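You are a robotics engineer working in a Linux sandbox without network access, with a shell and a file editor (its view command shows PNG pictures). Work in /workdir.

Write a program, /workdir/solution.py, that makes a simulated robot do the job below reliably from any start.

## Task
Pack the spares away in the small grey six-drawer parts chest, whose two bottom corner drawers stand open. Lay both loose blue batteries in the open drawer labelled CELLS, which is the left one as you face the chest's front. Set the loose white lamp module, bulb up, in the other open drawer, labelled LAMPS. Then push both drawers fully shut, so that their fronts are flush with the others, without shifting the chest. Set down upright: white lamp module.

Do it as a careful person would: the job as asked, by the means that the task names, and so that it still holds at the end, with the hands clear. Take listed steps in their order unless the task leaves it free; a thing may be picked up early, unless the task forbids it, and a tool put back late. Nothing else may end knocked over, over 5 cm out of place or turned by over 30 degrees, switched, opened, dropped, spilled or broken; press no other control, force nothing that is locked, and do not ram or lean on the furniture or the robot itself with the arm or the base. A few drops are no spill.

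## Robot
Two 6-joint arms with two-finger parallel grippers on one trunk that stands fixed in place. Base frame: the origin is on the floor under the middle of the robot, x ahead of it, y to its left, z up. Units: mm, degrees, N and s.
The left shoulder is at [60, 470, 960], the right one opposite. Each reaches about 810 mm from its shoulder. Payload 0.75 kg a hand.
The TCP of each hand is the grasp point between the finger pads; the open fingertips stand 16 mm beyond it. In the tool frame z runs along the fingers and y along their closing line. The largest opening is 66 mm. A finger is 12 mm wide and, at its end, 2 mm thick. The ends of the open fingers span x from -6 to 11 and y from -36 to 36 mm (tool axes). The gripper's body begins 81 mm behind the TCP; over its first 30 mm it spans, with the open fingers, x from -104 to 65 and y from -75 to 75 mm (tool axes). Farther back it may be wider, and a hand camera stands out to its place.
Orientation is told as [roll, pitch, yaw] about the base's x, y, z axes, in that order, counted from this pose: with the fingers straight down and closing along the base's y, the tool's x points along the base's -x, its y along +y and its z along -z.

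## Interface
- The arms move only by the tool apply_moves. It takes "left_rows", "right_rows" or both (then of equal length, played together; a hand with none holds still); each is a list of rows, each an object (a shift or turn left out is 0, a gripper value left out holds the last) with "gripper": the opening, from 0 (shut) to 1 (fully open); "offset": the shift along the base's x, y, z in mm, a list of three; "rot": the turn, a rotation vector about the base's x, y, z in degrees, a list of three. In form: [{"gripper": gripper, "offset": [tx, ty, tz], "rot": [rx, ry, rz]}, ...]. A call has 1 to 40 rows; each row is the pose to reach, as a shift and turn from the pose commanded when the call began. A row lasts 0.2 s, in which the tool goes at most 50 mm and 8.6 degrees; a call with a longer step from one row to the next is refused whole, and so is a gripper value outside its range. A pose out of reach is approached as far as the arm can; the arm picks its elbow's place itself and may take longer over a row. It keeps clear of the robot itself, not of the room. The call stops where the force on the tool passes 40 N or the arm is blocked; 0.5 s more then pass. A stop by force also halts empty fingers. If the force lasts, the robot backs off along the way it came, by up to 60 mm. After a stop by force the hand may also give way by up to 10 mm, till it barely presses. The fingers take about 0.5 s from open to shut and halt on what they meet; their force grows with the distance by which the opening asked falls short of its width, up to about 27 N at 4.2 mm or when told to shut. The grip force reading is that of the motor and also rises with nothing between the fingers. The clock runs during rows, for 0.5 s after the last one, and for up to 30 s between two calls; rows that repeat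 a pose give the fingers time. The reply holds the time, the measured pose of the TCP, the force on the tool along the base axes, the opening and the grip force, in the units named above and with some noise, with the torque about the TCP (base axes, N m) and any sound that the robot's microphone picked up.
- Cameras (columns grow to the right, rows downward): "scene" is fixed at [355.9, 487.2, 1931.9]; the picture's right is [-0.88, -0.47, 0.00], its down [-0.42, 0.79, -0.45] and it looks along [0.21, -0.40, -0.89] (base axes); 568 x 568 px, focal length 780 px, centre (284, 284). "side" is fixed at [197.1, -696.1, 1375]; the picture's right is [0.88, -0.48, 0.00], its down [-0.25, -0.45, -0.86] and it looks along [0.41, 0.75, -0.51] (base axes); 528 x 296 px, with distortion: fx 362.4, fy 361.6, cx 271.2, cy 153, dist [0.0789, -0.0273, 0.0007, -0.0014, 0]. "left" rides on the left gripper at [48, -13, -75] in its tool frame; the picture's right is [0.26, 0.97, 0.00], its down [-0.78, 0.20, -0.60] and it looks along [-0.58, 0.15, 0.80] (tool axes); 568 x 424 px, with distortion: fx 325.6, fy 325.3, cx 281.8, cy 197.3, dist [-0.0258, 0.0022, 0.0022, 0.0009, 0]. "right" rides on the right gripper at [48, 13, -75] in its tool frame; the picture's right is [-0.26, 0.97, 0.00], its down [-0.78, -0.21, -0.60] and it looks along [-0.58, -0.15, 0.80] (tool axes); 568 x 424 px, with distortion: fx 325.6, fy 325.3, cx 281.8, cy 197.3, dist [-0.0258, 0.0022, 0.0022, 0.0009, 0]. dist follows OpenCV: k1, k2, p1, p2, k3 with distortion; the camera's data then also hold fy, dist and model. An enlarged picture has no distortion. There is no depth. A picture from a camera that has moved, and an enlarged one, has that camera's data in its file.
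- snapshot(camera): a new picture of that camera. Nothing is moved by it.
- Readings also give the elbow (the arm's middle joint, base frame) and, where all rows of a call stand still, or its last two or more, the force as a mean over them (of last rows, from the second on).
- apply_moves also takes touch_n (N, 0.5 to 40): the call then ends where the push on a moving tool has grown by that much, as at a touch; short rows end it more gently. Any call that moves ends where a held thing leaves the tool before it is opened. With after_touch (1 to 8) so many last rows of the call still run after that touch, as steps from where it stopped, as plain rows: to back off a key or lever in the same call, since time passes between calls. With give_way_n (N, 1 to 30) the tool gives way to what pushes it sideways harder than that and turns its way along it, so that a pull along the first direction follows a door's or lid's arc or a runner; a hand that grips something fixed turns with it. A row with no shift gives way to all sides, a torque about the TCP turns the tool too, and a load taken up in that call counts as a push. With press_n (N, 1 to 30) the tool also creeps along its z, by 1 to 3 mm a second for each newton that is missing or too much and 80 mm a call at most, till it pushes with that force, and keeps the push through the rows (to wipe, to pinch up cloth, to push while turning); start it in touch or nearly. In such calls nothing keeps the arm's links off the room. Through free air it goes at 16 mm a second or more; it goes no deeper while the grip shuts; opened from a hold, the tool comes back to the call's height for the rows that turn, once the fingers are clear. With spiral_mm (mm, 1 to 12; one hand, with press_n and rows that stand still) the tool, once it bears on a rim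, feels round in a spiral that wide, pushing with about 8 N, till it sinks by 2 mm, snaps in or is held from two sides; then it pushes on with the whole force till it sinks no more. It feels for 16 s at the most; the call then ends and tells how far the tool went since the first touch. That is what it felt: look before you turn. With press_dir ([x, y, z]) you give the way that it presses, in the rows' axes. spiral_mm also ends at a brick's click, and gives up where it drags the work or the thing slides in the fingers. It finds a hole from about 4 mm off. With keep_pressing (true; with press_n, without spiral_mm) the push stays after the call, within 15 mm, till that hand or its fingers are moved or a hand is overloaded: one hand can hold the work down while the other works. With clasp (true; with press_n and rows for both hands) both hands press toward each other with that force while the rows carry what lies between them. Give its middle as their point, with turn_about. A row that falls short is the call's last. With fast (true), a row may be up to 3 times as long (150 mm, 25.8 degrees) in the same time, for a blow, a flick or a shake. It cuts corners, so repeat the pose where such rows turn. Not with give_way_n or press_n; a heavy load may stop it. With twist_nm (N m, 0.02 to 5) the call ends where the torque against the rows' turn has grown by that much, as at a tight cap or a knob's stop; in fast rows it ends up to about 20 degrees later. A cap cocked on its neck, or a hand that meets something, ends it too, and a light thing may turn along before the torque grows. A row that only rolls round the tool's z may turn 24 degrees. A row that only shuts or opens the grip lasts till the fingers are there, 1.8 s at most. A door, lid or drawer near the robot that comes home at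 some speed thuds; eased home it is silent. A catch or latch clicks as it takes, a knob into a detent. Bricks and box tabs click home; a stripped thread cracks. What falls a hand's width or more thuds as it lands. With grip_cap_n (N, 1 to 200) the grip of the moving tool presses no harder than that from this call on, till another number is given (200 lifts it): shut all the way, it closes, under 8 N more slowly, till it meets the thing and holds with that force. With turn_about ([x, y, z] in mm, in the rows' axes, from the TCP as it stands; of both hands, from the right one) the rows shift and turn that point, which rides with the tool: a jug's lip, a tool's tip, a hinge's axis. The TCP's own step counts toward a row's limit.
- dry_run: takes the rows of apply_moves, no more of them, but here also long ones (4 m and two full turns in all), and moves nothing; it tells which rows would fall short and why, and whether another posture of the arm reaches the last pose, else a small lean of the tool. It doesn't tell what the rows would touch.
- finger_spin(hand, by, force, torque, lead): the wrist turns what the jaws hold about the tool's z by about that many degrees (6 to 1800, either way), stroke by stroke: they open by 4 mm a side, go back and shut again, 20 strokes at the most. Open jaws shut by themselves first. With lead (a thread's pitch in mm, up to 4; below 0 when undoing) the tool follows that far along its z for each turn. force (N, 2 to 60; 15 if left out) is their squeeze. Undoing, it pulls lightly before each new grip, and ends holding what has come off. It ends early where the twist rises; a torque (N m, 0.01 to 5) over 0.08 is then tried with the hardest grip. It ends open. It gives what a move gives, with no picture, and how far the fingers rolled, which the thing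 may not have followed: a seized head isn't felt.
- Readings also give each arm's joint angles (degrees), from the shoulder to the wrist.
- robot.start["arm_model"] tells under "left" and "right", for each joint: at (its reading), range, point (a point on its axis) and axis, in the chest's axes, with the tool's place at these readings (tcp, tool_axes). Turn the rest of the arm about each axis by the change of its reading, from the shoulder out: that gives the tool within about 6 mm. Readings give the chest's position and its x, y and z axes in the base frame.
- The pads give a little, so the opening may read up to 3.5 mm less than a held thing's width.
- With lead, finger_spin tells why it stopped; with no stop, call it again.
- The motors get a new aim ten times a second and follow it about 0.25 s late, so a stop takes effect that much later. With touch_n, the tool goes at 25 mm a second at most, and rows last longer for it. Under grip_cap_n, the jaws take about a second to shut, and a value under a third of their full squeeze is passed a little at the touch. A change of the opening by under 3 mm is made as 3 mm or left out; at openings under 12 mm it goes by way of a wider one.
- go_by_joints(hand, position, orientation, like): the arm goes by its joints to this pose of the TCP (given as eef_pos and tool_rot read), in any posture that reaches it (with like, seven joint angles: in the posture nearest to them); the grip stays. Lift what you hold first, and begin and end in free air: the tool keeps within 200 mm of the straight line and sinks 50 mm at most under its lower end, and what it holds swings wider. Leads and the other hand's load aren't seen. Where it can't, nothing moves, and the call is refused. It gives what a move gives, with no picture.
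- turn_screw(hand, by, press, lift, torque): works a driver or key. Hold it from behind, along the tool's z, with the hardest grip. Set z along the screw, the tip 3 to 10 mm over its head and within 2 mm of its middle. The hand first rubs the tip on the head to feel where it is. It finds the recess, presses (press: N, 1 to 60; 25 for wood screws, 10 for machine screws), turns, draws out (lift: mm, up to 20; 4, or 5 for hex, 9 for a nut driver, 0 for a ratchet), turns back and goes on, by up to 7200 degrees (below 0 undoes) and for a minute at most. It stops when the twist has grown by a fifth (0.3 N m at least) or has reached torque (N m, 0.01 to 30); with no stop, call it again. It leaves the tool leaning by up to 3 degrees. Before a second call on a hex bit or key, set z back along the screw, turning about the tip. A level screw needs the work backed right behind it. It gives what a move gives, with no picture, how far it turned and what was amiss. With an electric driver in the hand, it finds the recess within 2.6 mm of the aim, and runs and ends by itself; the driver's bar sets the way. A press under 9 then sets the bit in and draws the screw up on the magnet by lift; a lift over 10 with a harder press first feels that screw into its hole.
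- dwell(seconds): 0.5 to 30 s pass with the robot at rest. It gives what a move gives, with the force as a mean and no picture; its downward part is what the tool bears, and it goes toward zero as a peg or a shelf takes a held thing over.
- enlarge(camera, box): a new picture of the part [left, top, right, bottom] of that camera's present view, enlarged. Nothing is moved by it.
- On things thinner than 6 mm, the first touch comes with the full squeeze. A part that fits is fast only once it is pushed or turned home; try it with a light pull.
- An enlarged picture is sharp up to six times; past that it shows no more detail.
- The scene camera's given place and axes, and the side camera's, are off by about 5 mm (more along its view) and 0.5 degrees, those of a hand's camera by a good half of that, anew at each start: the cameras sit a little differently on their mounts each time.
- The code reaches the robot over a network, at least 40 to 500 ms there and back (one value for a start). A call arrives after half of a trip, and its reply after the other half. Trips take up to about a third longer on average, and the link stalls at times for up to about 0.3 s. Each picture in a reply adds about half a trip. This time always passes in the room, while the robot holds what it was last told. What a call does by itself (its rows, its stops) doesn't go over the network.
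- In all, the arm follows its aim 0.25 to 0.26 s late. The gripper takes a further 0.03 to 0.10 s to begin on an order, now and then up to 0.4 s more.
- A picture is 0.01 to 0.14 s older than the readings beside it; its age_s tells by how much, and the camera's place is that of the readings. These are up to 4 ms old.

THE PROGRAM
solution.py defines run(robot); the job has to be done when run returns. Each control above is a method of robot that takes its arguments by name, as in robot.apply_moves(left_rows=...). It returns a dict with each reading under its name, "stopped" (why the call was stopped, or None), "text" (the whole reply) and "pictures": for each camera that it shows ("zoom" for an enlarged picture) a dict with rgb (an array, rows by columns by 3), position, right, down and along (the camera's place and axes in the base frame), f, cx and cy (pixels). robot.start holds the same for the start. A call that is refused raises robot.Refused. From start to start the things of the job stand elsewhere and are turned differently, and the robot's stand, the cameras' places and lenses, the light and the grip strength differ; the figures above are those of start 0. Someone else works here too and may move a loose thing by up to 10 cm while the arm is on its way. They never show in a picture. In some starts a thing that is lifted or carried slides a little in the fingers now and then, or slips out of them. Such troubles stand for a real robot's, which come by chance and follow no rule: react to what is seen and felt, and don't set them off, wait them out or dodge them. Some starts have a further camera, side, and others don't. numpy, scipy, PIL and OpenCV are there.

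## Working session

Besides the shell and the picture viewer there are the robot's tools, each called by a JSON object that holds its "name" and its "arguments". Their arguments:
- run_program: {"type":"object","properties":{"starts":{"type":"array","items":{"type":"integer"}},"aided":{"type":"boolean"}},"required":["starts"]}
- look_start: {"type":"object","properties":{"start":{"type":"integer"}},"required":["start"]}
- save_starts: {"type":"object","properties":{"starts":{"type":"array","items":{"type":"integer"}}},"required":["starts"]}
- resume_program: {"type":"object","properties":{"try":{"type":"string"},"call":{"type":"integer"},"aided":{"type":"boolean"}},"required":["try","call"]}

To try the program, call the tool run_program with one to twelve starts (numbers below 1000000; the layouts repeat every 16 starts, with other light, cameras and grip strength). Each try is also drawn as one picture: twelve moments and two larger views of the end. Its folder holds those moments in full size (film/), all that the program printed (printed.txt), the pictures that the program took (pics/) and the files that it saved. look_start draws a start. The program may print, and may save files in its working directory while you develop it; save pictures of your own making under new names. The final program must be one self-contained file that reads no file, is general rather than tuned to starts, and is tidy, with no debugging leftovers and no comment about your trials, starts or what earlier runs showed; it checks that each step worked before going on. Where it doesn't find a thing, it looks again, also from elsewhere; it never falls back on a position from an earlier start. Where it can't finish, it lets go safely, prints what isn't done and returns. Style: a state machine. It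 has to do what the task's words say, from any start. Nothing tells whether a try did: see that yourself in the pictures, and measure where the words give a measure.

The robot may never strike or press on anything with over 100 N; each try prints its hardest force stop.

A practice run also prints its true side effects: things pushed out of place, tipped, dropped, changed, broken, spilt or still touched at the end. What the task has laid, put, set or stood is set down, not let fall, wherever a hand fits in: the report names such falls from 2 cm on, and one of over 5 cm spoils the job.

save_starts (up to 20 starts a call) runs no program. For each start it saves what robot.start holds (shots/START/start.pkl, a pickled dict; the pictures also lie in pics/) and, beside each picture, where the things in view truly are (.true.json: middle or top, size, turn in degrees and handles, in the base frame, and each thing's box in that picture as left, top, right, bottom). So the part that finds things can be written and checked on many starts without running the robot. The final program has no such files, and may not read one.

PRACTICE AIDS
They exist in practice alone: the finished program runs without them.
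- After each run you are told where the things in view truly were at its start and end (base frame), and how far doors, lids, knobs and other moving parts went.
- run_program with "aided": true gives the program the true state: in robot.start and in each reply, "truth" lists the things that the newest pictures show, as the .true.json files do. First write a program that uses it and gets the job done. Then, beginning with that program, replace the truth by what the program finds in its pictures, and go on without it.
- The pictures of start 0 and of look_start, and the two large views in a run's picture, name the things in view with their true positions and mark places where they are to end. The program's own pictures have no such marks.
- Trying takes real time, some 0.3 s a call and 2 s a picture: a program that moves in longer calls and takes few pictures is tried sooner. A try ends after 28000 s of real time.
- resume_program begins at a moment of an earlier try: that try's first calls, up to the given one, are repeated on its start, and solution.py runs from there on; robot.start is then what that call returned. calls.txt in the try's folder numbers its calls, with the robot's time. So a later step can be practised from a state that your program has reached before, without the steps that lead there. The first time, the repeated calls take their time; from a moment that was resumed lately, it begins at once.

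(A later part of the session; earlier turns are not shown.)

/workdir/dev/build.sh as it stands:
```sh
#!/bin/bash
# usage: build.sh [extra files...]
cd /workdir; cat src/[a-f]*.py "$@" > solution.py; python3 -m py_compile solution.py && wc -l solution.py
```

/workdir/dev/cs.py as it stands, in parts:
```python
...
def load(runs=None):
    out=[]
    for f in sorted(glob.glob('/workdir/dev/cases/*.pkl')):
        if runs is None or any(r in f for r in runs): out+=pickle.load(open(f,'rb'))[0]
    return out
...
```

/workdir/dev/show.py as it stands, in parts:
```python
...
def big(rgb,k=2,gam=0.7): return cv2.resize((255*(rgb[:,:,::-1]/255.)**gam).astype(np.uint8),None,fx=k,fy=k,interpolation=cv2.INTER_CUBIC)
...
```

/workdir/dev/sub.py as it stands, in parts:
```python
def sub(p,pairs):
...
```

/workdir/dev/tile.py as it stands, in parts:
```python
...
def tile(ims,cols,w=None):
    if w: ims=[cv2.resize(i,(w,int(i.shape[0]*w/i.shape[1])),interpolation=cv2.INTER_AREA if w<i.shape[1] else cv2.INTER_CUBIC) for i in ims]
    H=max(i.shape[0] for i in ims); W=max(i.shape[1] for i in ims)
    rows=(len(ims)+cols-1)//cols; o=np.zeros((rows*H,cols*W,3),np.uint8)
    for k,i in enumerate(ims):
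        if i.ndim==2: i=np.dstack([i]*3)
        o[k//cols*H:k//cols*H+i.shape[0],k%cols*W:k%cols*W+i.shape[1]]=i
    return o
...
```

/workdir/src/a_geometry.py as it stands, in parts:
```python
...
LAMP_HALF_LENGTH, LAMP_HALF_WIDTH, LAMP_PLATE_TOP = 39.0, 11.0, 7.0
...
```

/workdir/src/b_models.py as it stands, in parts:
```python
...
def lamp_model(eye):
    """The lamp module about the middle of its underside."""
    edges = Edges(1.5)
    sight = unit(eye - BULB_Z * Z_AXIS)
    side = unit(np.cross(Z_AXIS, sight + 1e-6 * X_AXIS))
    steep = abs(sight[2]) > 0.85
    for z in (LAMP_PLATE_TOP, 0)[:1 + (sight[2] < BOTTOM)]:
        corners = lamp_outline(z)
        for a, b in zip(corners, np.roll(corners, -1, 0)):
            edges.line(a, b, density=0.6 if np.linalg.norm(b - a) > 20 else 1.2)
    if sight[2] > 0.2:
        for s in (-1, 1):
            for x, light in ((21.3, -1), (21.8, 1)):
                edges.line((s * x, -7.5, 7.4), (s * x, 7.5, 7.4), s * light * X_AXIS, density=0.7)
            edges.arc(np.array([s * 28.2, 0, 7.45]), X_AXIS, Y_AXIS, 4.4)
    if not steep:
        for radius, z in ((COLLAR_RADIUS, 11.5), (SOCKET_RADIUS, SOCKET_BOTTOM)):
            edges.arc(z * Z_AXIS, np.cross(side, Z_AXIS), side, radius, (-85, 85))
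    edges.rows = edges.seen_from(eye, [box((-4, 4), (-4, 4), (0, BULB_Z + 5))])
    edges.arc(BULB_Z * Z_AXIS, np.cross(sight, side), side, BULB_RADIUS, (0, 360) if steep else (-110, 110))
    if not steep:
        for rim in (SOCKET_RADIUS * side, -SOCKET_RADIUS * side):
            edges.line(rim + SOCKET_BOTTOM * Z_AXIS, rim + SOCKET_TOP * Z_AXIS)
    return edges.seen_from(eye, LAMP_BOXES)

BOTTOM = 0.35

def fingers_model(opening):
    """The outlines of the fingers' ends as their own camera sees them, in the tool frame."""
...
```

```bash
cd /workdir; cat src/f_job.py
```

```text
# ------------------------------------------------------------------ the job

Spare = namedtuple("Spare", "name drawer count area find model sure points height upright widths grip")

BATTERY = Spare("battery", "CELLS", 2, (-150, 250, -50, 540), find_cells, cell_model, 0.5,
                CELL_POINTS, CELL_RADIUS, False, (8, 56), 200)
LAMP = Spare("lamp module", "LAMPS", 1, (-150, 165, -520, -150), find_lamps, lamp_model, 0.6,
             LAMP_POINTS, 0.0, True, (6, 25), 14)

HINT = 0.35
FLUSH = 0.8
ATTEMPTS = 9

# Poses of the left hand as x, y, z, yaw, lean; the right hand's are their mirror images.
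PARK = (290, 400, 1020, 0, 0)
FINGER_VIEWS = [(-60, 290, 170, 0, 10), (-40, 380, 150, 20, 20), (-90, 240, 150, -20, 0)]
CHEST_VIEWS = [(-210, 108, 190, 0, 0), (-200, 150, 110, -15, 20), (-90, 270, 130, -50, 15),
               (-100, 108, 105, -10, 28)]
LOOKOUTS = [(-170, 290, 220, 0, -8), (-60, 340, 180, 0, 5), (-150, 390, 180, -40, 0),
            (-170, 210, 190, 30, 0), (-220, 70, 170, -10, 0)]
DRAWER_VIEWS = [(-100, 108, 105, -10, 25), (-110, 160, 125, -45, 8), (-130, 108, 150, 0, 0)]


class State(Enum):
    PARK = auto()
    FIND_CHEST = auto()
    CHOOSE = auto()
    CALIBRATE = auto()
    FIND = auto()
    AIM = auto()
    GRIP = auto()
    CARRY = auto()
    SET_DOWN = auto()
    CHECK_DRAWER = auto()
    PUSH = auto()
    RECOVER = auto()
    FINISH = auto()
    DONE = auto()


class FixedCamera:
    """A camera of the room; its views lie in the working frame."""

    def __init__(self, robot, name):
        self.robot, self.name = robot, name
        self.lens = View(robot.start["pictures"][name])

    def view(self, point=None, radius=None):
        if point is None:
            view = View(self.robot.snapshot(camera=self.name)["pictures"][self.name])
        else:
            reply = self.robot.enlarge(camera=self.name, box=self.lens.box_round(point, radius))
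            view = View(reply["pictures"]["zoom"])
        view.pose = self.lens.pose
        return view


def mirrored(arm, spot):
    x, y, z, yaw, lean = spot
    return tool_pose(x, arm.side * y, z, arm.side * yaw, lean)


def cell_boxes(cells):
    """Lying batteries as rows of small boxes."""
    return [np.array([point - CELL_RADIUS, point + CELL_RADIUS]) for cell in cells
            for point in carry(cell, np.outer((-19, -6, 6, 19), X_AXIS))]


def drawer_area(name, out):
    return -out, 30, DRAWER_Y[name] - DRAWER_HALF_WIDTH, DRAWER_Y[name] + DRAWER_HALF_WIDTH


class Job:
    """The state machine: each state is the method of its name and returns the next state."""

    def __init__(self, robot):
        self.robot = robot
        self.arms = {"CELLS": Arm(robot, "left"), "LAMPS": Arm(robot, "right")}
        self.scene = FixedCamera(robot, "scene")
        self.drawers = {}
        self.placed, self.stored = {"CELLS": [], "LAMPS": []}, {"CELLS": [], "LAMPS": []}
        self.attempts, self.let_go = Counter(), Counter()
        self.task, self.spare, self.arm = "start", BATTERY, self.arms["CELLS"]
        self.search = self.target = self.plan = self.held = None
        self.neighbours, self.by_ends, self.into_drawer = [], False, False

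    def run(self):
        state = State.PARK
        while state is not State.DONE:
            try:
                state = getattr(self, state.name.lower())()
            except (Blocked, self.robot.Refused) as trouble:
                print(f"{state.name} was interrupted: {trouble}")
                self.attempts[self.task] += 1
                if state is State.FINISH:
                    state = State.DONE
                else:
                    state = State.RECOVER if self.attempts[self.task] < 2 * ATTEMPTS else State.FINISH
        self.report()

    # -------------------------------------------------------------- helpers

    @property
    def boxes(self):
        return chest_boxes(self.drawers)

    def travel(self, pose):
        """Take the hand, and what it holds, round the chest to a pose."""
        load = np.zeros((0, 3)) if self.held is None else carry(self.held, self.spare.points)
        poses = route(self.arm, pose, self.boxes, load)
        self.arm.move(poses[::-(3 if self.held is None else 2)][::-1])

    def visit(self, spot):
        self.travel(within_reach(self.arm, mirrored(self.arm, spot)))

    def retire(self, arm):
        """Park an arm where it hides nothing."""
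        self.arm, park = arm, arm.base @ mirrored(arm, PARK)
        if apart(arm.pose, park) > 40:
            self.travel(park)

    def spares_in(self, view, area, level, least):
        """Fits of the spares that a view shows in an area, on the table or on a drawer's floor."""
        areas = [drawer_area(name, out) for name, out in self.drawers.items()]
        return [fit for fit in self.spare.find(view, area, level, self.boxes) if fit.support > least
                and any(within(fit.pose, inside) for inside in areas) == (level > 0)]

    def spot(self, camera, area, level, most):
        """Up to so many spares in an area, each confirmed in an enlarged picture."""
        found = []
        for rough in self.spares_in(camera.view(), area, level, HINT):
            if len(found) < most:
                view = camera.view(rough.pose[:3, 3], 55)
                fits = self.spares_in(view, area_round(rough.pose, 20), level, self.spare.sure)
                found = distinct(found + [fit._replace(pose=view.levelled(fit.pose, level + self.spare.height))
                                          for fit in fits])
        return [fit.pose for fit in found]

    def searches(self):
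        """The spares seen on the table, from one viewpoint after another."""
        area, missing = self.spare.area, self.spare.count - len(self.stored[self.spare.drawer])
        yield self.spot(self.scene, area, 0, missing)
        self.arm.opening = MAX_OPENING
        for lookout in LOOKOUTS:
            self.visit(lookout)
            yield self.spot(self.arm, area, 0, missing)
        self.retire(self.arm)
        for x, y in product(np.arange(area[0] + 70, area[1], 140), np.arange(area[2] + 70, area[3], 140)):
            view, tile = self.scene.view((x, y, 0), 130), area_round(flat(x, y, 0, 0), 70)
            yield [view.levelled(fit.pose, self.spare.height)
                   for fit in self.spares_in(view, tile, 0, self.spare.sure)]

    def sight_target(self):
        """See the target again with the hand's camera; tells whether it is still there."""
        view = self.arm.view(self.target[:3, 3], 65)
        fits = self.spares_in(view, area_round(self.target, 45), 0, self.spare.sure - 0.05)
        return self.take_aim([fit.pose for fit in fits])

    def take_aim(self, poses):
        """Make the nearest of these spares the target, if there is one."""
        if poses:
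            last = self.arm.pose if self.target is None else self.target
            self.target, *others = sorted(poses, key=lambda pose: apart(pose, last))
            self.neighbours = [] if self.spare.upright else cell_boxes(others)
        return bool(poses)

    def plan_grasp(self):
        boxes = self.boxes + self.neighbours
        if self.spare is LAMP:
            self.plan, self.by_ends = plan_lamp_grasp(self.arm, self.target, boxes), False
            return
        self.plan, self.by_ends = plan_cell_grasp(self.arm, self.target, boxes, False), False
        if self.plan.cost > 12:
            other = plan_cell_grasp(self.arm, self.target, boxes, True)
            if other.cost + 8 < self.plan.cost:
                self.plan, self.by_ends = other, True

    def follow_target(self, before):
        """Shift the plan with the target; tells whether it moved little enough for that."""
        shift = self.target[:3, 3] - before[:3, 3]
        self.plan = self.plan._replace(pose=shifted(self.plan.pose, shift),
                                       hover=shifted(self.plan.hover, shift))
        return np.linalg.norm(shift) < 7 and abs(wrap(yaw_of(self.target) - yaw_of(before), 180)) < 7

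    def holding(self):
        return self.arm.opening == 0 and self.spare.widths[0] < self.arm.width < self.spare.widths[1]

    def seated(self, held):
        """Where shutting the fingers puts a spare that lay like this between them."""
        held, axis = shifted(held, -held[1, 3] * Y_AXIS), held[:3, 0]
        if self.spare is LAMP:
            return held
        square = np.sign(axis[1]) * Y_AXIS if self.by_ends else unit(axis * (1, 0, 1))
        return frame(held[:3, 3], turn(np.degrees(np.cross(axis, square))) @ held[:3, :3])

    def sight_held(self):
        """Measure how the spare sits between the fingers; returns how far it has slid."""
        before = carry(self.held, self.spare.points)
        fit = find_held(self.arm.close_up(self.held[:3, 3], 50), self.spare.model, self.held, self.arm.width)
        if fit.support > 0.55:
            self.held = fit.pose
        return np.linalg.norm(before[:, None] - carry(self.held, self.spare.points), axis=2).min(1).max()

    def plan_destination(self):
        """Plan the release in the drawer, or else on the table for a better grasp."""
        name, arm = self.spare.drawer, self.arm
        y, inside = DRAWER_Y[name], max(self.stored[name], self.placed[name], key=len)
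        self.into_drawer = not self.by_ends and self.attempts[self.task] <= ATTEMPTS
        if self.into_drawer:
            aside = 22 * (len(inside) + 1 < self.spare.count)
            self.plan = plan_release(
                arm, self.spare, self.held, (-85, -28, y - 30, y + 30), DRAWER_FLOOR, self.boxes,
                cell_boxes(inside), lambda x, at, yaw: excess(at - y + aside, 14) * bool(aside))
            self.into_drawer = self.plan.cost < COST_LIMIT
        if not self.into_drawer:
            area = (-80, -30, *sorted((230 * arm.side, 400 * arm.side)))
            loose = self.spot(self.scene, self.spare.area, 0, self.spare.count) if self.spare is BATTERY else []
            self.plan = plan_release(
                arm, self.spare, self.held, area, 0, self.boxes + cell_boxes(loose), [],
                lambda x, at, yaw: (wrap(yaw - heading(arm, (-55, 320 * arm.side)), 180) / 35) ** 2)

    def short_of_plan(self, share):
        """The pose at this share of the way from the planned one back to its hover."""
        return shifted(self.plan.pose, share * (self.plan.hover - self.plan.pose)[:3, 3])

    def draw_back(self):
        """Rise a little, then go back to the planned hover."""
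        risen = shifted(self.arm.pose, 7 * Z_AXIS)
        self.arm.move(between(self.arm.pose, risen, 2.5, 1) + between(risen, self.plan.hover, 9, 2))

    def descend(self, corrections):
        """Go down to the planned pose; returns by how much it is missed."""
        self.arm.line_to(self.short_of_plan(0.15), 8)
        self.arm.line_to(self.plan.pose, 4)
        return np.linalg.norm(self.arm.settle(self.plan.pose, 1.7, corrections))

    def survey(self, least, most):
        """Correct the arm by the chest, and measure the drawer at hand; tells whether it could."""
        name, view = self.spare.drawer, self.arm.view()
        if not self.arm.calibrate_by(view, chest_model({**self.drawers, name: least}, name), 1):
            return False
        out, support = find_drawer(view, name, np.arange(least, min(most, DRAWER_TRAVEL) + 1, 1.5))
        if support > 0.5:
            self.drawers[name] = out
        return support > 0.5

    def survey_open_drawer(self):
        return self.survey(max(self.drawers[self.spare.drawer] - 20, 0), DRAWER_TRAVEL)

    # -------------------------------------------------------------- states

    def park(self):
        for arm in self.arms.values():
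            arm.line_to(mirrored(arm, PARK), 35)
            arm.anchor()
        return State.FIND_CHEST

    def find_chest(self):
        cameras = [self.scene] * 2 + [FixedCamera(self.robot, name) for name in ("side",)
                                      if name in self.robot.start["pictures"]]
        for camera in cameras + list(self.arms.values()):
            view = camera.view()
            fit = find_chest(view)
            if fit.support > 0.45:
                break
        else:
            return State.FINISH
        base = inverse(flat(*fit.pose[:2, 3], TABLE_HEIGHT, yaw_of(fit.pose)))
        for arm in self.arms.values():
            arm.base = base
        self.scene.lens.pose = (inverse(fit.pose) if camera is self.scene else base) @ self.scene.lens.pose
        view.pose = inverse(fit.pose) @ view.pose
        for name in DRAWER_Y:
            out, support = find_drawer(view, name, np.arange(0, DRAWER_TRAVEL, 1.5))
            self.drawers[name] = out if support > 0.4 else DRAWER_TRAVEL
        return State.CHOOSE

    def choose(self):
        """Take up the first part of the job that is still to do."""
        tasks = [(spare.name, spare) for spare in (BATTERY, LAMP)
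                 if len(self.stored[spare.drawer]) < spare.count]
        tasks += [(spare.drawer, spare) for spare in (LAMP, BATTERY) if self.drawers[spare.drawer] > FLUSH]
        tasks = [task for task in tasks if self.attempts[task[0]] < ATTEMPTS]
        if not tasks:
            return State.FINISH
        arm = self.arms[tasks[0][1].drawer]
        if arm is not self.arm:
            self.retire(self.arm)
        (self.task, self.spare), self.arm = tasks[0], arm
        self.search = self.target = None
        if len(arm.sightings) < 3:
            return State.CALIBRATE
        return State.PUSH if self.task in DRAWER_Y else State.FIND

    def calibrate(self):
        arm = self.arm
        for spot in FINGER_VIEWS:
            self.visit(spot)
            if arm.calibrate_camera():
                break
        for spot in CHEST_VIEWS:
            self.visit(spot)
            arm.calibrate_by(arm.view(), chest_model(self.drawers), 3 if arm.sightings else 9)
            if not arm.sightings:
                break
        if len(arm.sightings) < 3:
            self.attempts[self.task] += 3
        return State.CHOOSE

    def find(self):
        self.search = self.search or self.searches()
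        for poses in self.search:
            if self.take_aim(poses):
                return State.AIM
        self.attempts[self.task] += 4
        return State.CHECK_DRAWER

    def aim(self):
        """Hover over the target and see exactly where it lies."""
        self.attempts[self.task] += 0.5
        if self.attempts[self.task] >= ATTEMPTS:
            return State.CHOOSE
        self.plan_grasp()
        if self.plan.cost > COST_LIMIT:
            return State.FIND
        self.arm.opening = self.plan.opening
        self.travel(self.plan.hover)
        before = self.target
        if self.sight_target():
            return State.GRIP if self.follow_target(before) else State.AIM
        return State.AIM if self.take_aim(self.spot(self.arm, self.spare.area, 0, 1)) else State.FIND

    def grip(self):
        """Go down on the target, with a last look on the way, then take and lift it."""
        arm, before = self.arm, self.target
        arm.line_to(self.short_of_plan(0.4), 10)
        if self.sight_target() and self.follow_target(before) and self.descend(4) < 4:
            held = inverse(arm.pose) @ self.target
            arm.set_opening(0, grip_cap_n=self.spare.grip)
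            if self.holding():
                self.held = self.seated(held)
                self.draw_back()
                return State.CARRY
            arm.set_opening(self.plan.opening)
        self.attempts[self.task] += 0.5
        self.draw_back()
        return State.AIM

    def carry(self):
        self.sight_held()
        self.plan_destination()
        self.travel(self.plan.hover)
        return State.SET_DOWN

    def set_down(self):
        """Lower the spare until it all but touches, let go and draw back."""
        arm = self.arm
        if not self.holding():
            return State.RECOVER
        if self.into_drawer:
            self.survey_open_drawer()
        if self.sight_held() > 4.5 and self.attempts[self.task] < ATTEMPTS:
            self.attempts[self.task] += 0.5
            return State.CARRY
        if self.descend(2) > 10:
            raise Blocked("the spare does not get down to its place")
        laid = arm.pose @ self.held
        arm.set_opening(self.plan.opening)
        self.held = None
        if self.into_drawer:
            self.placed[self.spare.drawer].append(laid)
            self.let_go[self.spare.drawer] += 1
        self.draw_back()
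        self.target = flat(*laid[:2, 3], self.spare.height, yaw_of(laid))
        return State.CHECK_DRAWER if self.into_drawer else State.AIM

    def check_drawer(self):
        """See what lies in the drawer."""
        name = self.spare.drawer
        expected, seen = min(self.let_go[name], self.spare.count), []
        for viewpoint in DRAWER_VIEWS:
            if len(seen) < expected:
                self.arm.opening = MAX_OPENING
                self.visit(viewpoint)
                area = drawer_area(name, self.drawers[name])
                seen = max(seen, self.spot(self.arm, area, DRAWER_FLOOR, expected), key=len)
        self.stored[name] = seen
        return State.CHOOSE

    def push(self):
        """Ease a drawer home, draw back and measure how far it still stands out."""
        arm, name = self.arm, self.task
        overtravel = 1.5 + 0.6 * self.attempts[name]
        self.attempts[name] += 2
        self.plan = plan = plan_push(arm, name, self.drawers)
        arm.opening = plan.opening
        self.travel(shifted(plan.hover, -(self.drawers[name] + 10) * X_AXIS))
        self.survey_open_drawer()
        start = -(self.drawers[name] + 10) * X_AXIS
        arm.line_to(shifted(plan.pose, start), 10)
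        arm.line_to(shifted(plan.pose, -7 * X_AXIS), 7)
        arm.line_to(shifted(plan.pose, overtravel * X_AXIS), 2)
        arm.line_to(shifted(plan.pose, (-18, 0, 4)), 5)
        arm.line_to(shifted(plan.hover, -25 * X_AXIS), 12)
        self.survey(0, self.drawers[name] + 3)
        return State.CHOOSE

    def recover(self):
        """After a stop or a slip: see what the hand holds, rise and start over."""
        arm = self.arm
        arm.read(self.robot.dwell(seconds=1))
        lost = self.held is not None and not self.holding()
        if lost:
            self.held = None
            self.let_go[self.spare.drawer] += 1
        if self.held is None and arm.opening == 0:
            arm.set_opening(arm.width + RELEASE_OPENING)
        if not self.drawers:
            return State.PARK
        below = CARRY_HEIGHT + FINGERTIP - arm.pose[2, 3]
        if below > 10:
            way = (self.plan.hover - self.plan.pose)[:3, 3] if self.plan else Z_AXIS
            arm.line_to(shifted(arm.pose, below * way / way[2]), 8)
        arm.anchor()
        if self.held is not None:
            return State.CARRY
        return State.CHECK_DRAWER if lost else State.CHOOSE

    def finish(self):
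        """Put down what is still held, and take both hands clear."""
        if self.held is not None:
            self.arm.line_to(shifted(self.arm.pose, -(self.arm.pose @ self.held)[2, 3] * Z_AXIS), 6)
        for arm in self.arms.values():
            self.retire(arm)
        return State.DONE

    def report(self):
        undone = [] if self.drawers else ["the parts chest was not found"]
        for spare in (BATTERY, LAMP):
            missing = spare.count - len(self.stored[spare.drawer])
            if missing:
                undone.append(f"{missing} {spare.name} not seen in the {spare.drawer} drawer")
            if self.drawers.get(spare.drawer, DRAWER_TRAVEL) > FLUSH:
                undone.append(f"the {spare.drawer} drawer is not flush")
        print("Not done: " + "; ".join(undone) if undone else "The spares are packed and both drawers shut.")


def run(robot):
    Job(robot).run()
```

```bash
cd /workdir/dev; cat sub.py; cat rec.py; cat exp4.py; cat lib.py | head -60; python3 - <<'E'
from sub import sub
sub('b_models.py',[("    for z in (LAMP_PLATE_TOP, 0)[:1 + (sight[2] < BOTTOM)]:","    for z in (LAMP_PLATE_TOP, 0) if sight[2] < 0.35 else (LAMP_PLATE_TOP,):"),("\nBOTTOM = 0.35\n","\n")])
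E
cd ..; dev/build.sh
```

```text
def sub(p,pairs):
    p='/workdir/src/'+p; s=open(p).read()
    for a,b in pairs:
        if isinstance(a,tuple):
            i=s.index(a[0]); j=s.index(a[1],i) if a[1] else len(s); s=s[:i]+b+s[j:]
        else:
            assert a in s,a; s=s.replace(a,b)
    open(p,'w').write(s)


# ==== dev recorder
import pickle as _pk, time as _tm, traceback as _tb
class _Rec:
    def __init__(s, r):
        s._r = r; s.start = r.start; s.Refused = r.Refused; s.log = [('start', '', {}, r.start)]; s.tag = ''; s.t = 0; s.truth = None; s.notes = []
    def __getattr__(s, n):
        f = getattr(s._r, n)
        def g(**k):
            o = f(**k); s.log.append((n, s.tag, k, o)); s.t = o.get('time_s', s.t); s.truth = o.get('truth', s.truth); return o
        return g
_LOG = []
def _p(*a):
    _LOG.append(' '.join(str(x) for x in a))
def _f(v, n=1): return '(' + ' '.join('%.*f' % (n, x) for x in np.ravel(v)) + ')'
def _wrap(cls, name, after):
    f = getattr(cls, name)
    def g(self, *a, **k):
        o = f(self, *a, **k); after(self, o, *a); return o
    setattr(cls, name, g)
def _true(job, pose):
    r = job.robot
    if not r.truth: return ''
    d = [t for t in r.start['truth'] if t['name'] in ('cells drawer', 'lamps drawer')][0]
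    O = np.array([d['centre'][0] + 40, d['centre'][1] - (108 if d['name'][0] == 'c' else -108), 800.])
    c = [t for t in r.truth if t['name'] == job.spare.name]
    if not c: return ' true ?'
    mid = carry(pose, (0, 0, 16.3 if job.spare is LAMP else 0))
    t = min(c, key=lambda t: np.linalg.norm(np.array(t['centre']) - O - mid))
    return ' est-true %s yaw %.0f tilt %s' % (_f(mid - (np.array(t['centre']) - O)), wrap(yaw_of(pose) - t['yaw']), t.get('tilt'))
if 'Job' in globals():
    def _state(name):
        f = getattr(Job, name)
        def g(self):
            self.robot.tag = name; _p('[%d %.0fs] %s %s' % (len(self.robot.log) - 1, self.robot.t, name.upper(), self.task if name != 'choose' else ''))
            try: return f(self)
            except Exception as e: _p('   EXC', repr(e)[:200]); raise
        setattr(Job, name, g)
    for _s in State:
        if _s is not State.DONE: _state(_s.name.lower())
    def _plan(job):
        p = job.plan; c = coordinates(p.pose)
        return 'c%.1f tip%s ang%s d%.0f o%.0f' % (p.cost, _f(carry(p.pose, (0, 0, 16)), 0), _f(c[3:], 0), np.linalg.norm(carry(p.pose, (0, 0, -200)) - job.arm.shoulder), p.opening)
    _wrap(Job, 'plan_grasp', lambda j, o: _p('   grasp', 'END' * j.by_ends, _plan(j), 'target', _f(j.target[:3, 3], 0), round(yaw_of(j.target))))
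    _wrap(Job, 'plan_destination', lambda j, o: _p('   dest', j.into_drawer, _plan(j)))
    _wrap(Job, 'sight_target', lambda j, o: _p('   sight', o, _f(j.target[:3, 3]), round(yaw_of(j.target)), _true(j, j.target)))
    _wrap(Job, 'sight_held', lambda j, o: _p('   held slid %.1f' % o, _f(j.held[:3, 3]), _f(j.held[:3, 0], 2), 'w', j.arm.width, _true(j, j.arm.pose @ j.held)))
    _wrap(Job, 'descend', lambda j, o, n: _p('   miss', _f(j.arm.pose[:3, 3] - j.plan.pose[:3, 3])))
    _wrap(Job, 'spot', lambda j, o, c, a, l, m: _p('   spot', c.name, [_f(p[:3, 3], 0) + _true(j, p) for p in o]))
    _wrap(Job, 'survey', lambda j, o, *k: _p('   survey', o, '%.1f' % j.drawers[j.spare.drawer], [t.get('now') for t in j.robot.truth or [] if t['name'] == j.spare.drawer.lower() + ' drawer']))
    _wrap(Arm, 'calibrate_by', lambda a, o, *k: 0 if o else _p('   CAL FAILED'))
    _wrap(Arm, 'calibrate_camera', lambda a, o: _p('   cam', o, _f(a.mount[:3, 3])))
    _wrap(Job, 'draw_back', lambda j, o: _p('   back', _f(j.arm.pose[:3, 3] - j.plan.hover[:3, 3])))
    _wrap(Arm, 'set_opening', lambda a, o, *k: _p('   width', a.width))
    def _sup(f):
        def g(*a, **k):
            o = f(*a, **k); _p('      fits', [round(x.support, 2) for x in (o if isinstance(o, list) else [o])]); return o
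        return g
    BATTERY = BATTERY._replace(find=_sup(BATTERY.find)); LAMP = LAMP._replace(find=_sup(LAMP.find)); find_held = _sup(find_held)
_run = run
def run(robot):
    np.set_printoptions(precision=2, suppress=True, linewidth=200)
    r = _Rec(robot)
    try: _run(r)
    except Exception: print(_tb.format_exc()); _p(_tb.format_exc())
    _pk.dump(r.log, open('log.pkl', 'wb')); open('trace.txt', 'w').write('\n'.join(_LOG) + '\n')

# ==== dev: lay the lamp on its side and take pictures
def tip_over(job, yaw_end, where=None):
    job.stored['CELLS'] = [None, None]
    state = State.PARK
    while state is not State.AIM: state = getattr(job, state.name.lower())()
    arm = job.arm
    for _ in range(3):
        job.plan_grasp(); arm.opening = 40; job.travel(job.plan.hover); job.sight_target()
        lamp = job.target; ahead = heading(arm, lamp[:3, 3])
        yaw = ahead + wrap(yaw_of(lamp) + 90 - ahead, 180)
        def offer(axes, yaw, lean):
            position = lamp[:3, 3] + 17 * Z_AXIS - (FINGERTIP - 4) * axes[..., 2]
            return position, np.full(len(axes), 34.0), 0 * yaw, carry(lamp, LAMP_POINTS)
        job.plan = cheapest(arm, offer, [(yaw, yaw), (42, 42), (0, 0)], CARRY_HEIGHT, job.boxes)
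        arm.opening = 34; job.travel(job.plan.hover)
        if job.grip() is State.CARRY: break
    job.sight_held()
    axes = tool_axes(-80, -28); low = min((carry(job.held, LAMP_POINTS) @ axes.T)[:, 2].min(), -16)
    pose = frame((-60, -330, 2 - low), axes)
    if yaw_end is not None: pose = frame(pose[:3, 3], tool_axes(yaw_end, -28))
    if where is not None: pose[:2, 3] = where
    job.plan = Plan(pose, shifted(pose, 60 * Z_AXIS), 40, 0)
    job.travel(job.plan.hover); job.descend(1); arm.set_opening(40); job.held = None; job.draw_back()
    job.target = flat(*pose[:2, 3], 0, 0)
def _run(robot):
    job = Job(robot); seed = int(abs(robot.start['left_eef_pos'][0]) * 10) % 3
    tip_over(job, (-80, 95, -60)[seed]); arm = job.arm; arm.opening = MAX_OPENING
    p = job.target[:3, 3]
    for yaw, lean, back in ((15, 20, 30), (-50, 20, 30), (80, 15, 20), (15, 35, 50)):
        job.travel(within_reach(arm, frame(p + (0, 0, 90) - back * turn(yaw * Z_AXIS)[:, 0], tool_axes(yaw, lean))))
        _VIEWS.append(arm.view(p, 65))
    for spot in LOOKOUTS[:3]:
        job.visit(spot); _VIEWS.append(arm.view()); _VIEWS.append(arm.view(p, 55))
    job.retire(arm); _VIEWS.append(job.scene.view()); _VIEWS.append(job.scene.view(p, 55))
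    pics = [list(o['pictures'].values())[0] for n, t, k, o in robot.log if n in ('snapshot', 'enlarge')][-len(_VIEWS):]
    _pk.dump([dict(picture=q, pose=v.pose, usable=v.usable, p=p, base=arm.base, truth=robot.truth) for q, v in zip(pics, _VIEWS)], open('views.pkl', 'wb'))
_VIEWS = []
import sys, glob, pickle, json, time
sys.path.insert(0,'/workdir/dev')
for f in sorted(glob.glob('/workdir/src/*.py')): exec(compile(open(f).read(),f,'exec'))
from show import pics, big
from tile import tile
np.set_printoptions(precision=2,suppress=True,linewidth=170)
def overlay(rgb,view,model,pose,k=1,blockers=(),im=None):
    if im is None: im=big(rgb,k)
    p,px,n,pol=project_edges(view,model,pose,blockers)
    if len(p)==0: return im
    slack=np.clip(0.45*view.scale(p.mean(0)),0.9,3.0)
    off,w=view.edge_offsets(px,n,pol,2*slack)
    for q,o,ww in zip(px,off,w): cv2.circle(im,tuple(np.round((q+.5)*k-.5).astype(int)),1,(0,255,0) if ww>0.4 and abs(o)<slack else (0,0,255),-1)
    return im
def read_pose(o,h): return frame(o[h+'_eef_pos'],Rotation.from_euler('xyz',o[h+'_tool_rot'],degrees=True).as_matrix()@FINGERS_DOWN)
def truth(i):
    th={}
    for f in glob.glob(f'/workdir/shots/{i}/pics/*.true.json'):
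        for t in json.load(open(f))['things']: th[(t['name'],tuple(t.get('centre',t.get('top'))))]=t
    th=list(th.values()); d=[t for t in th if t['name']=='cells drawer'][0]['centre']
    return np.array([d[0]+40,d[1]-108,800.]),th
1652 solution.py
```

{"name": "run_program", "arguments": {"starts": [18,42,12,14]}}

```text
start 18: the program ran to its end; ended at 223 s after 109 calls; force stops 0; side effects: none; picture: runs/013_start18/film.png
truly, at the start (base frame, mm): battery middle [565.0, 195.0, 807.0], turned -97.0 degrees; inside of the cells drawer top [550.0, 108.0, 808.0], turned -90.0 degrees; battery middle [573.0, 379.0, 807.0], turned 163.0 degrees; lamp module middle [560.0, -363.0, 816.0], turned -46.0 degrees; inside of the lamps drawer top [550.0, -108.0, 808.0], turned -90.0 degrees; cells drawer middle [565.0, 108.0, 821.0], slid to 120.0 (shut 0.0, open 125.0); lamps drawer middle [565.0, -108.0, 821.0], slid to 120.0 (shut 0.0, open 125.0); leds drawer middle [685.0, -108.0, 883.0], slid to 0.0 (shut 0.0, open 125.0); fuses drawer middle [685.0, 0.0, 883.0], slid to 0.0 (shut 0.0, open 125.0); parts chest middle [690.0, 0.0, 864.0], turned -90.0 degrees; resistors drawer middle [685.0, 0.0, 821.0], slid to 0.0 (shut 0.0, open 125.0); links drawer middle [685.0, 108.0, 883.0], slid to 0.0 (shut 0.0, open 125.0)
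truly, at the end (base frame, mm): battery middle [673.0, 119.0, 815.0], turned -172.0 degrees; lamp module middle [675.0, -100.0, 824.0], turned 3.0 degrees; inside of the lamps drawer top [670.0, -108.0, 808.0], turned -90.0 degrees; cells drawer middle [685.0, 108.0, 821.0], slid to -0.0 (shut 0.0, open 125.0); lamps drawer middle [685.0, -108.0, 821.0], slid to 0.0 (shut 0.0, open 125.0)
truly, parts that move: cells drawer slides from 0 (shut) to 125 (open) mm: 120 at the start, -0 to 120 on the way, -0 at the end; lamps drawer slides from 0 (shut) to 125 (open) mm: 120 at the start, -0 to 120 on the way, 0 at the end; leds drawer slides from 0 (shut) to 125 (open) mm: 0 at the start, 0 to 0 on the way, 0 at the end; fuses drawer slides from 0 (shut) to 125 (open) mm: 0 at the start, 0 to 0 on the way, 0 at the end; resistors drawer slides from 0 (shut) to 125 (open) mm: 0 at the start, 0 to 0 on the way, 0 at the end; links drawer slides from 0 (shut) to 125 (open) mm: 0 at the start, 0 to 0 on the way, 0 at the end
The spares are packed and both drawers shut.

start 42: the program ran to its end; ended at 225 s after 122 calls; force stops 0; side effects: none; picture: runs/013_start42/film.png
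truly, at the start (base frame, mm): battery middle [644.0, 313.0, 807.0], turned -155.0 degrees; inside of the cells drawer top [600.0, 108.0, 808.0], turned -90.0 degrees; battery middle [705.0, 368.0, 807.0], turned 104.0 degrees; lamp module middle [629.0, -328.0, 816.0], turned 113.0 degrees; inside of the lamps drawer top [600.0, -108.0, 808.0], turned -90.0 degrees; cells drawer middle [615.0, 108.0, 821.0], slid to 120.0 (shut 0.0, open 125.0); lamps drawer middle [615.0, -108.0, 821.0], slid to 120.0 (shut 0.0, open 125.0); leds drawer middle [735.0, -108.0, 883.0], slid to 0.0 (shut 0.0, open 125.0); fuses drawer middle [735.0, 0.0, 883.0], slid to 0.0 (shut 0.0, open 125.0)
truly, at the end (base frame, mm): battery middle [726.0, 92.0, 815.0], turned 169.0 degrees; battery middle [736.0, 117.0, 815.0], turned -166.0 degrees; lamp module middle [726.0, -99.0, 824.0], turned 133.0 degrees; inside of the lamps drawer top [720.0, -108.0, 808.0], turned -90.0 degrees; cells drawer middle [735.0, 108.0, 821.0], slid to -0.0 (shut 0.0, open 125.0); lamps drawer middle [735.0, -108.0, 821.0], slid to 0.0 (shut 0.0, open 125.0)
truly, parts that move: cells drawer slides from 0 (shut) to 125 (open) mm: 120 at the start, -0 to 120 on the way, -0 at the end; lamps drawer slides from 0 (shut) to 125 (open) mm: 120 at the start, -0 to 120 on the way, 0 at the end; leds drawer slides from 0 (shut) to 125 (open) mm: 0 at the start, 0 to 0 on the way, 0 at the end; fuses drawer slides from 0 (shut) to 125 (open) mm: 0 at the start, 0 to 0 on the way, 0 at the end; links drawer slides from 0 (shut) to 125 (open) mm: 0 at the start, 0 to 0 on the way, 0 at the end; resistors drawer slides from 0 (shut) to 125 (open) mm: 0 at the start, 0 to 0 on the way, 0 at the end
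The spares are packed and both drawers shut.

start 12: the program ran to its end; ended at 220 s after 127 calls; force stops 0; side effects: none; picture: runs/013_start12/film.png
truly, at the start (base frame, mm): battery middle [493.0, 199.0, 807.0], turned -59.0 degrees; inside of the cells drawer top [550.0, 108.0, 808.0], turned -90.0 degrees; battery middle [624.0, 293.0, 807.0], turned -5.0 degrees; lamp module middle [576.0, -365.0, 816.0], turned 18.0 degrees; inside of the lamps drawer top [550.0, -108.0, 808.0], turned -90.0 degrees; cells drawer middle [565.0, 108.0, 821.0], slid to 120.0 (shut 0.0, open 125.0); lamps drawer middle [565.0, -108.0, 821.0], slid to 120.0 (shut 0.0, open 125.0); leds drawer middle [685.0, -108.0, 883.0], slid to 0.0 (shut 0.0, open 125.0); links drawer middle [685.0, 108.0, 883.0], slid to 0.0 (shut 0.0, open 125.0); fuses drawer middle [685.0, 0.0, 883.0], slid to 0.0 (shut 0.0, open 125.0); parts chest middle [690.0, 0.0, 864.0], turned -90.0 degrees; resistors drawer middle [685.0, 0.0, 821.0], slid to 0.0 (shut 0.0, open 125.0)
truly, at the end (base frame, mm): battery middle [681.0, 118.0, 815.0], turned 15.0 degrees; battery middle [677.0, 94.0, 815.0], turned -10.0 degrees; lamp module middle [664.0, -106.0, 824.0], turned 29.0 degrees; inside of the lamps drawer top [670.0, -108.0, 808.0], turned -90.0 degrees; cells drawer middle [685.0, 108.0, 821.0], slid to -0.0 (shut 0.0, open 125.0); lamps drawer middle [685.0, -108.0, 821.0], slid to 0.0 (shut 0.0, open 125.0)
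truly, parts that move: cells drawer slides from 0 (shut) to 125 (open) mm: 120 at the start, -0 to 120 on the way, -0 at the end; lamps drawer slides from 0 (shut) to 125 (open) mm: 120 at the start, -0 to 120 on the way, 0 at the end; leds drawer slides from 0 (shut) to 125 (open) mm: 0 at the start, 0 to 0 on the way, 0 at the end; links drawer slides from 0 (shut) to 125 (open) mm: 0 at the start, 0 to 0 on the way, 0 at the end; fuses drawer slides from 0 (shut) to 125 (open) mm: 0 at the start, 0 to 0 on the way, 0 at the end; resistors drawer slides from 0 (shut) to 125 (open) mm: 0 at the start, 0 to 0 on the way, 0 at the end; lamp switch slides from 0 (shut) to 6 (open) mm: -0 at the start, -0 to -0 on the way, -0 at the end
The spares are packed and both drawers shut.

start 14: the program ran to its end; ended at 206 s after 109 calls; force stops 0; side effects: none; picture: runs/013_start14/film.png
truly, at the start (base frame, mm): battery middle [585.0, 224.0, 807.0], turned -96.0 degrees; inside of the cells drawer top [550.0, 108.0, 808.0], turned -90.0 degrees; battery middle [731.0, 234.0, 807.0], turned 4.0 degrees; lamp module middle [502.0, -322.0, 816.0], turned 142.0 degrees; inside of the lamps drawer top [550.0, -108.0, 808.0], turned -90.0 degrees; cells drawer middle [565.0, 108.0, 821.0], slid to 120.0 (shut 0.0, open 125.0); lamps drawer middle [565.0, -108.0, 821.0], slid to 120.0 (shut 0.0, open 125.0); links drawer middle [685.0, 108.0, 883.0], slid to 0.0 (shut 0.0, open 125.0); leds drawer middle [685.0, -108.0, 883.0], slid to 0.0 (shut 0.0, open 125.0); fuses drawer middle [685.0, 0.0, 883.0], slid to 0.0 (shut 0.0, open 125.0); parts chest middle [690.0, 0.0, 864.0], turned -90.0 degrees; resistors drawer middle [685.0, 0.0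, 821.0], slid to 0.0 (shut 0.0, open 125.0)
truly, at the end (base frame, mm): battery middle [670.0, 92.0, 815.0], turned -11.0 degrees; battery middle [684.0, 120.0, 815.0], turned 13.0 degrees; lamp module middle [649.0, -112.0, 824.0], turned -177.0 degrees; inside of the lamps drawer top [670.0, -108.0, 808.0], turned -90.0 degrees; cells drawer middle [685.0, 108.0, 821.0], slid to -0.0 (shut 0.0, open 125.0); lamps drawer middle [685.0, -108.0, 821.0], slid to 0.0 (shut 0.0, open 125.0)
truly, parts that move: cells drawer slides from 0 (shut) to 125 (open) mm: 120 at the start, -0 to 120.1 on the way, -0 at the end; lamps drawer slides from 0 (shut) to 125 (open) mm: 120 at the start, -0 to 120 on the way, 0 at the end; links drawer slides from 0 (shut) to 125 (open) mm: 0 at the start, 0 to 0 on the way, 0 at the end; leds drawer slides from 0 (shut) to 125 (open) mm: 0 at the start, 0 to 0 on the way, 0 at the end; fuses drawer slides from 0 (shut) to 125 (open) mm: 0 at the start, 0 to 0 on the way, 0 at the end; resistors drawer slides from 0 (shut) to 125 (open) mm: 0 at the start, 0 to 0 on the way, 0 at the end
The spares are packed and both drawers shut.
```

View /workdir/runs/013_start18/film.png

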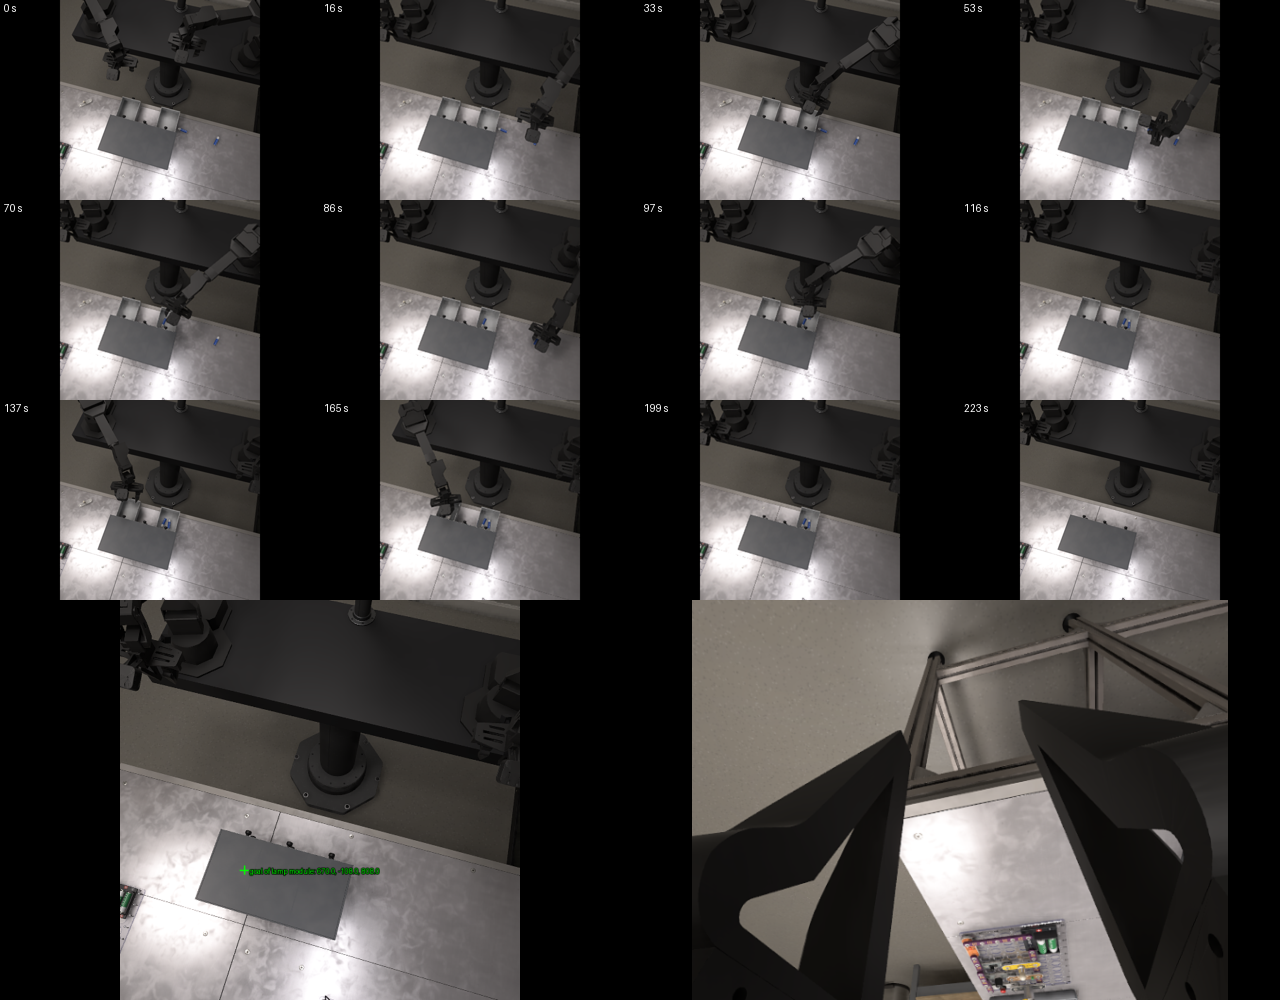

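```bash
cd /workdir; cp solution.py dev/safe_013.py; ls runs/013_start18 runs/013_start18/pics | head -80; cat dev/tile.py dev/show.py
```

```text
runs/013_start18:
calls.txt
film
film.png
pics
printed.txt
solution.py

runs/013_start18/pics:
000_left.json
000_left.png
000_right.json
000_right.png
000_scene.json
000_scene.png
000_side.json
000_side.png
006_scene.json
006_scene.png
009_zoom.json
009_zoom.png
011_left.json
011_left.png
014_left.json
014_left.png
016_left.json
016_left.png
019_left.json
019_left.png
020_scene.json
020_scene.png
021_zoom.json
021_zoom.png
022_zoom.json
022_zoom.png
025_zoom.json
025_zoom.png
027_zoom.json
027_zoom.png
034_zoom.json
034_zoom.png
037_left.json
037_left.png
038_zoom.json
038_zoom.png
046_left.json
046_left.png
047_zoom.json
047_zoom.png
048_scene.json
048_scene.png
049_zoom.json
049_zoom.png
051_zoom.json
051_zoom.png
054_zoom.json
054_zoom.png
062_zoom.json
062_zoom.png
065_left.json
065_left.png
066_zoom.json
066_zoom.png
074_left.json
074_left.png
075_zoom.json
075_zoom.png
079_zoom.json
079_zoom.png
082_right.json
082_right.png
084_right.json
084_right.png
087_right.json
087_right.png
089_right.json
089_right.png
090_scene.json
090_scene.png
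091_zoom.json
import sys, cv2, numpy as np
def tile(ims,cols,w=None):
    if w: ims=[cv2.resize(i,(w,int(i.shape[0]*w/i.shape[1])),interpolation=cv2.INTER_AREA if w<i.shape[1] else cv2.INTER_CUBIC) for i in ims]
    H=max(i.shape[0] for i in ims); W=max(i.shape[1] for i in ims)
    rows=(len(ims)+cols-1)//cols; o=np.zeros((rows*H,cols*W,3),np.uint8)
    for k,i in enumerate(ims):
        if i.ndim==2: i=np.dstack([i]*3)
        o[k//cols*H:k//cols*H+i.shape[0],k%cols*W:k%cols*W+i.shape[1]]=i
    return o
if __name__=='__main__':
    ims=[]
    for f in sys.argv[3:]:
        i=cv2.imread(f); cv2.putText(i,f.split('/')[-1][:-4],(4,16),0,0.5,(0,255,255),1); ims.append(i)
    cv2.imwrite('/workdir/dev/v.png',tile(ims,int(sys.argv[1]),int(sys.argv[2])))
import sys; sys.path.insert(0,'/workdir/dev')
import pickle, numpy as np, cv2
from tile import tile
def pics(run):
    L=pickle.load(open(f'/workdir/runs/{run}/log.pkl','rb')); out=[]; last=None
    for n,t,k,o in L:
        if 'left_eef_pos' in o: last=o
        for c,p in o.get('pictures',{}).items(): out.append((k.get('camera'),p,last,t))
    return out
def big(rgb,k=2,gam=0.7): return cv2.resize((255*(rgb[:,:,::-1]/255.)**gam).astype(np.uint8),None,fx=k,fy=k,interpolation=cv2.INTER_CUBIC)
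def grid(im,k,step=50):
    for x in range(0,im.shape[1]//k,step): cv2.line(im,(x*k,0),(x*k,8),(0,255,255),1); cv2.putText(im,str(x),(x*k+2,20),0,0.4,(0,255,255),1)
    for y in range(0,im.shape[0]//k,step): cv2.line(im,(0,y*k),(8,y*k),(0,255,255),1); cv2.putText(im,str(y),(10,y*k+4),0,0.4,(0,255,255),1)
    return im
```

```bash
cd /workdir; cat > dev/v_tip.py <<'E'
from lib import *
ims=[]
for r in ('012_start19','012_start25'):
    V=pickle.load(open(f'/workdir/runs/{r}/views.pkl','rb'))
    print([t for t in V[0]['truth'] if 'lamp' in t['name']], V[0]['p'])
    for k in (0,1,2,3,5,11):
        ims.append(big(V[k]['picture']['rgb'],1,0.9))
cv2.imwrite('/workdir/dev/v.png',tile(ims,4,380))
E
cd dev; python3 v_tip.py
```

```text
[{'name': 'lamp module', 'centre': [551.0, -275.0, 809.0], 'size': [78.0, 22.0, 33.0], 'yaw': -169.0, 'tilt': 104, 'foot_top_z': [794.0, 823.0]}, {'name': 'inside of the lamps drawer', 'top': [550.0, -58.0, 808.0], 'size': [93.0, 116.0], 'yaw': -90.0}, {'name': 'lamps drawer', 'centre': [565.0, -58.0, 821.0], 'handles': [[469.0, -58.0, 822.0]], 'moves': 'slides', 'axis': [-1.0, 0.0, 0.0], 'now': 120.0, 'shut_open': [0.0, 125.0]}] [ -60. -330.    0.]
[{'name': 'lamp module', 'centre': [599.0, -382.0, 809.0], 'size': [78.0, 22.0, 33.0], 'yaw': -175.0, 'tilt': 104, 'foot_top_z': [794.0, 823.0]}, {'name': 'inside of the lamps drawer', 'top': [600.0, -158.0, 808.0], 'size': [93.0, 116.0], 'yaw': -90.0}, {'name': 'lamps drawer', 'centre': [615.0, -158.0, 821.0], 'handles': [[519.0, -158.0, 822.0]], 'moves': 'slides', 'axis': [-1.0, 0.0, 0.0], 'now': 120.0, 'shut_open': [0.0, 125.0]}] [ -60. -330.    0.]
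```

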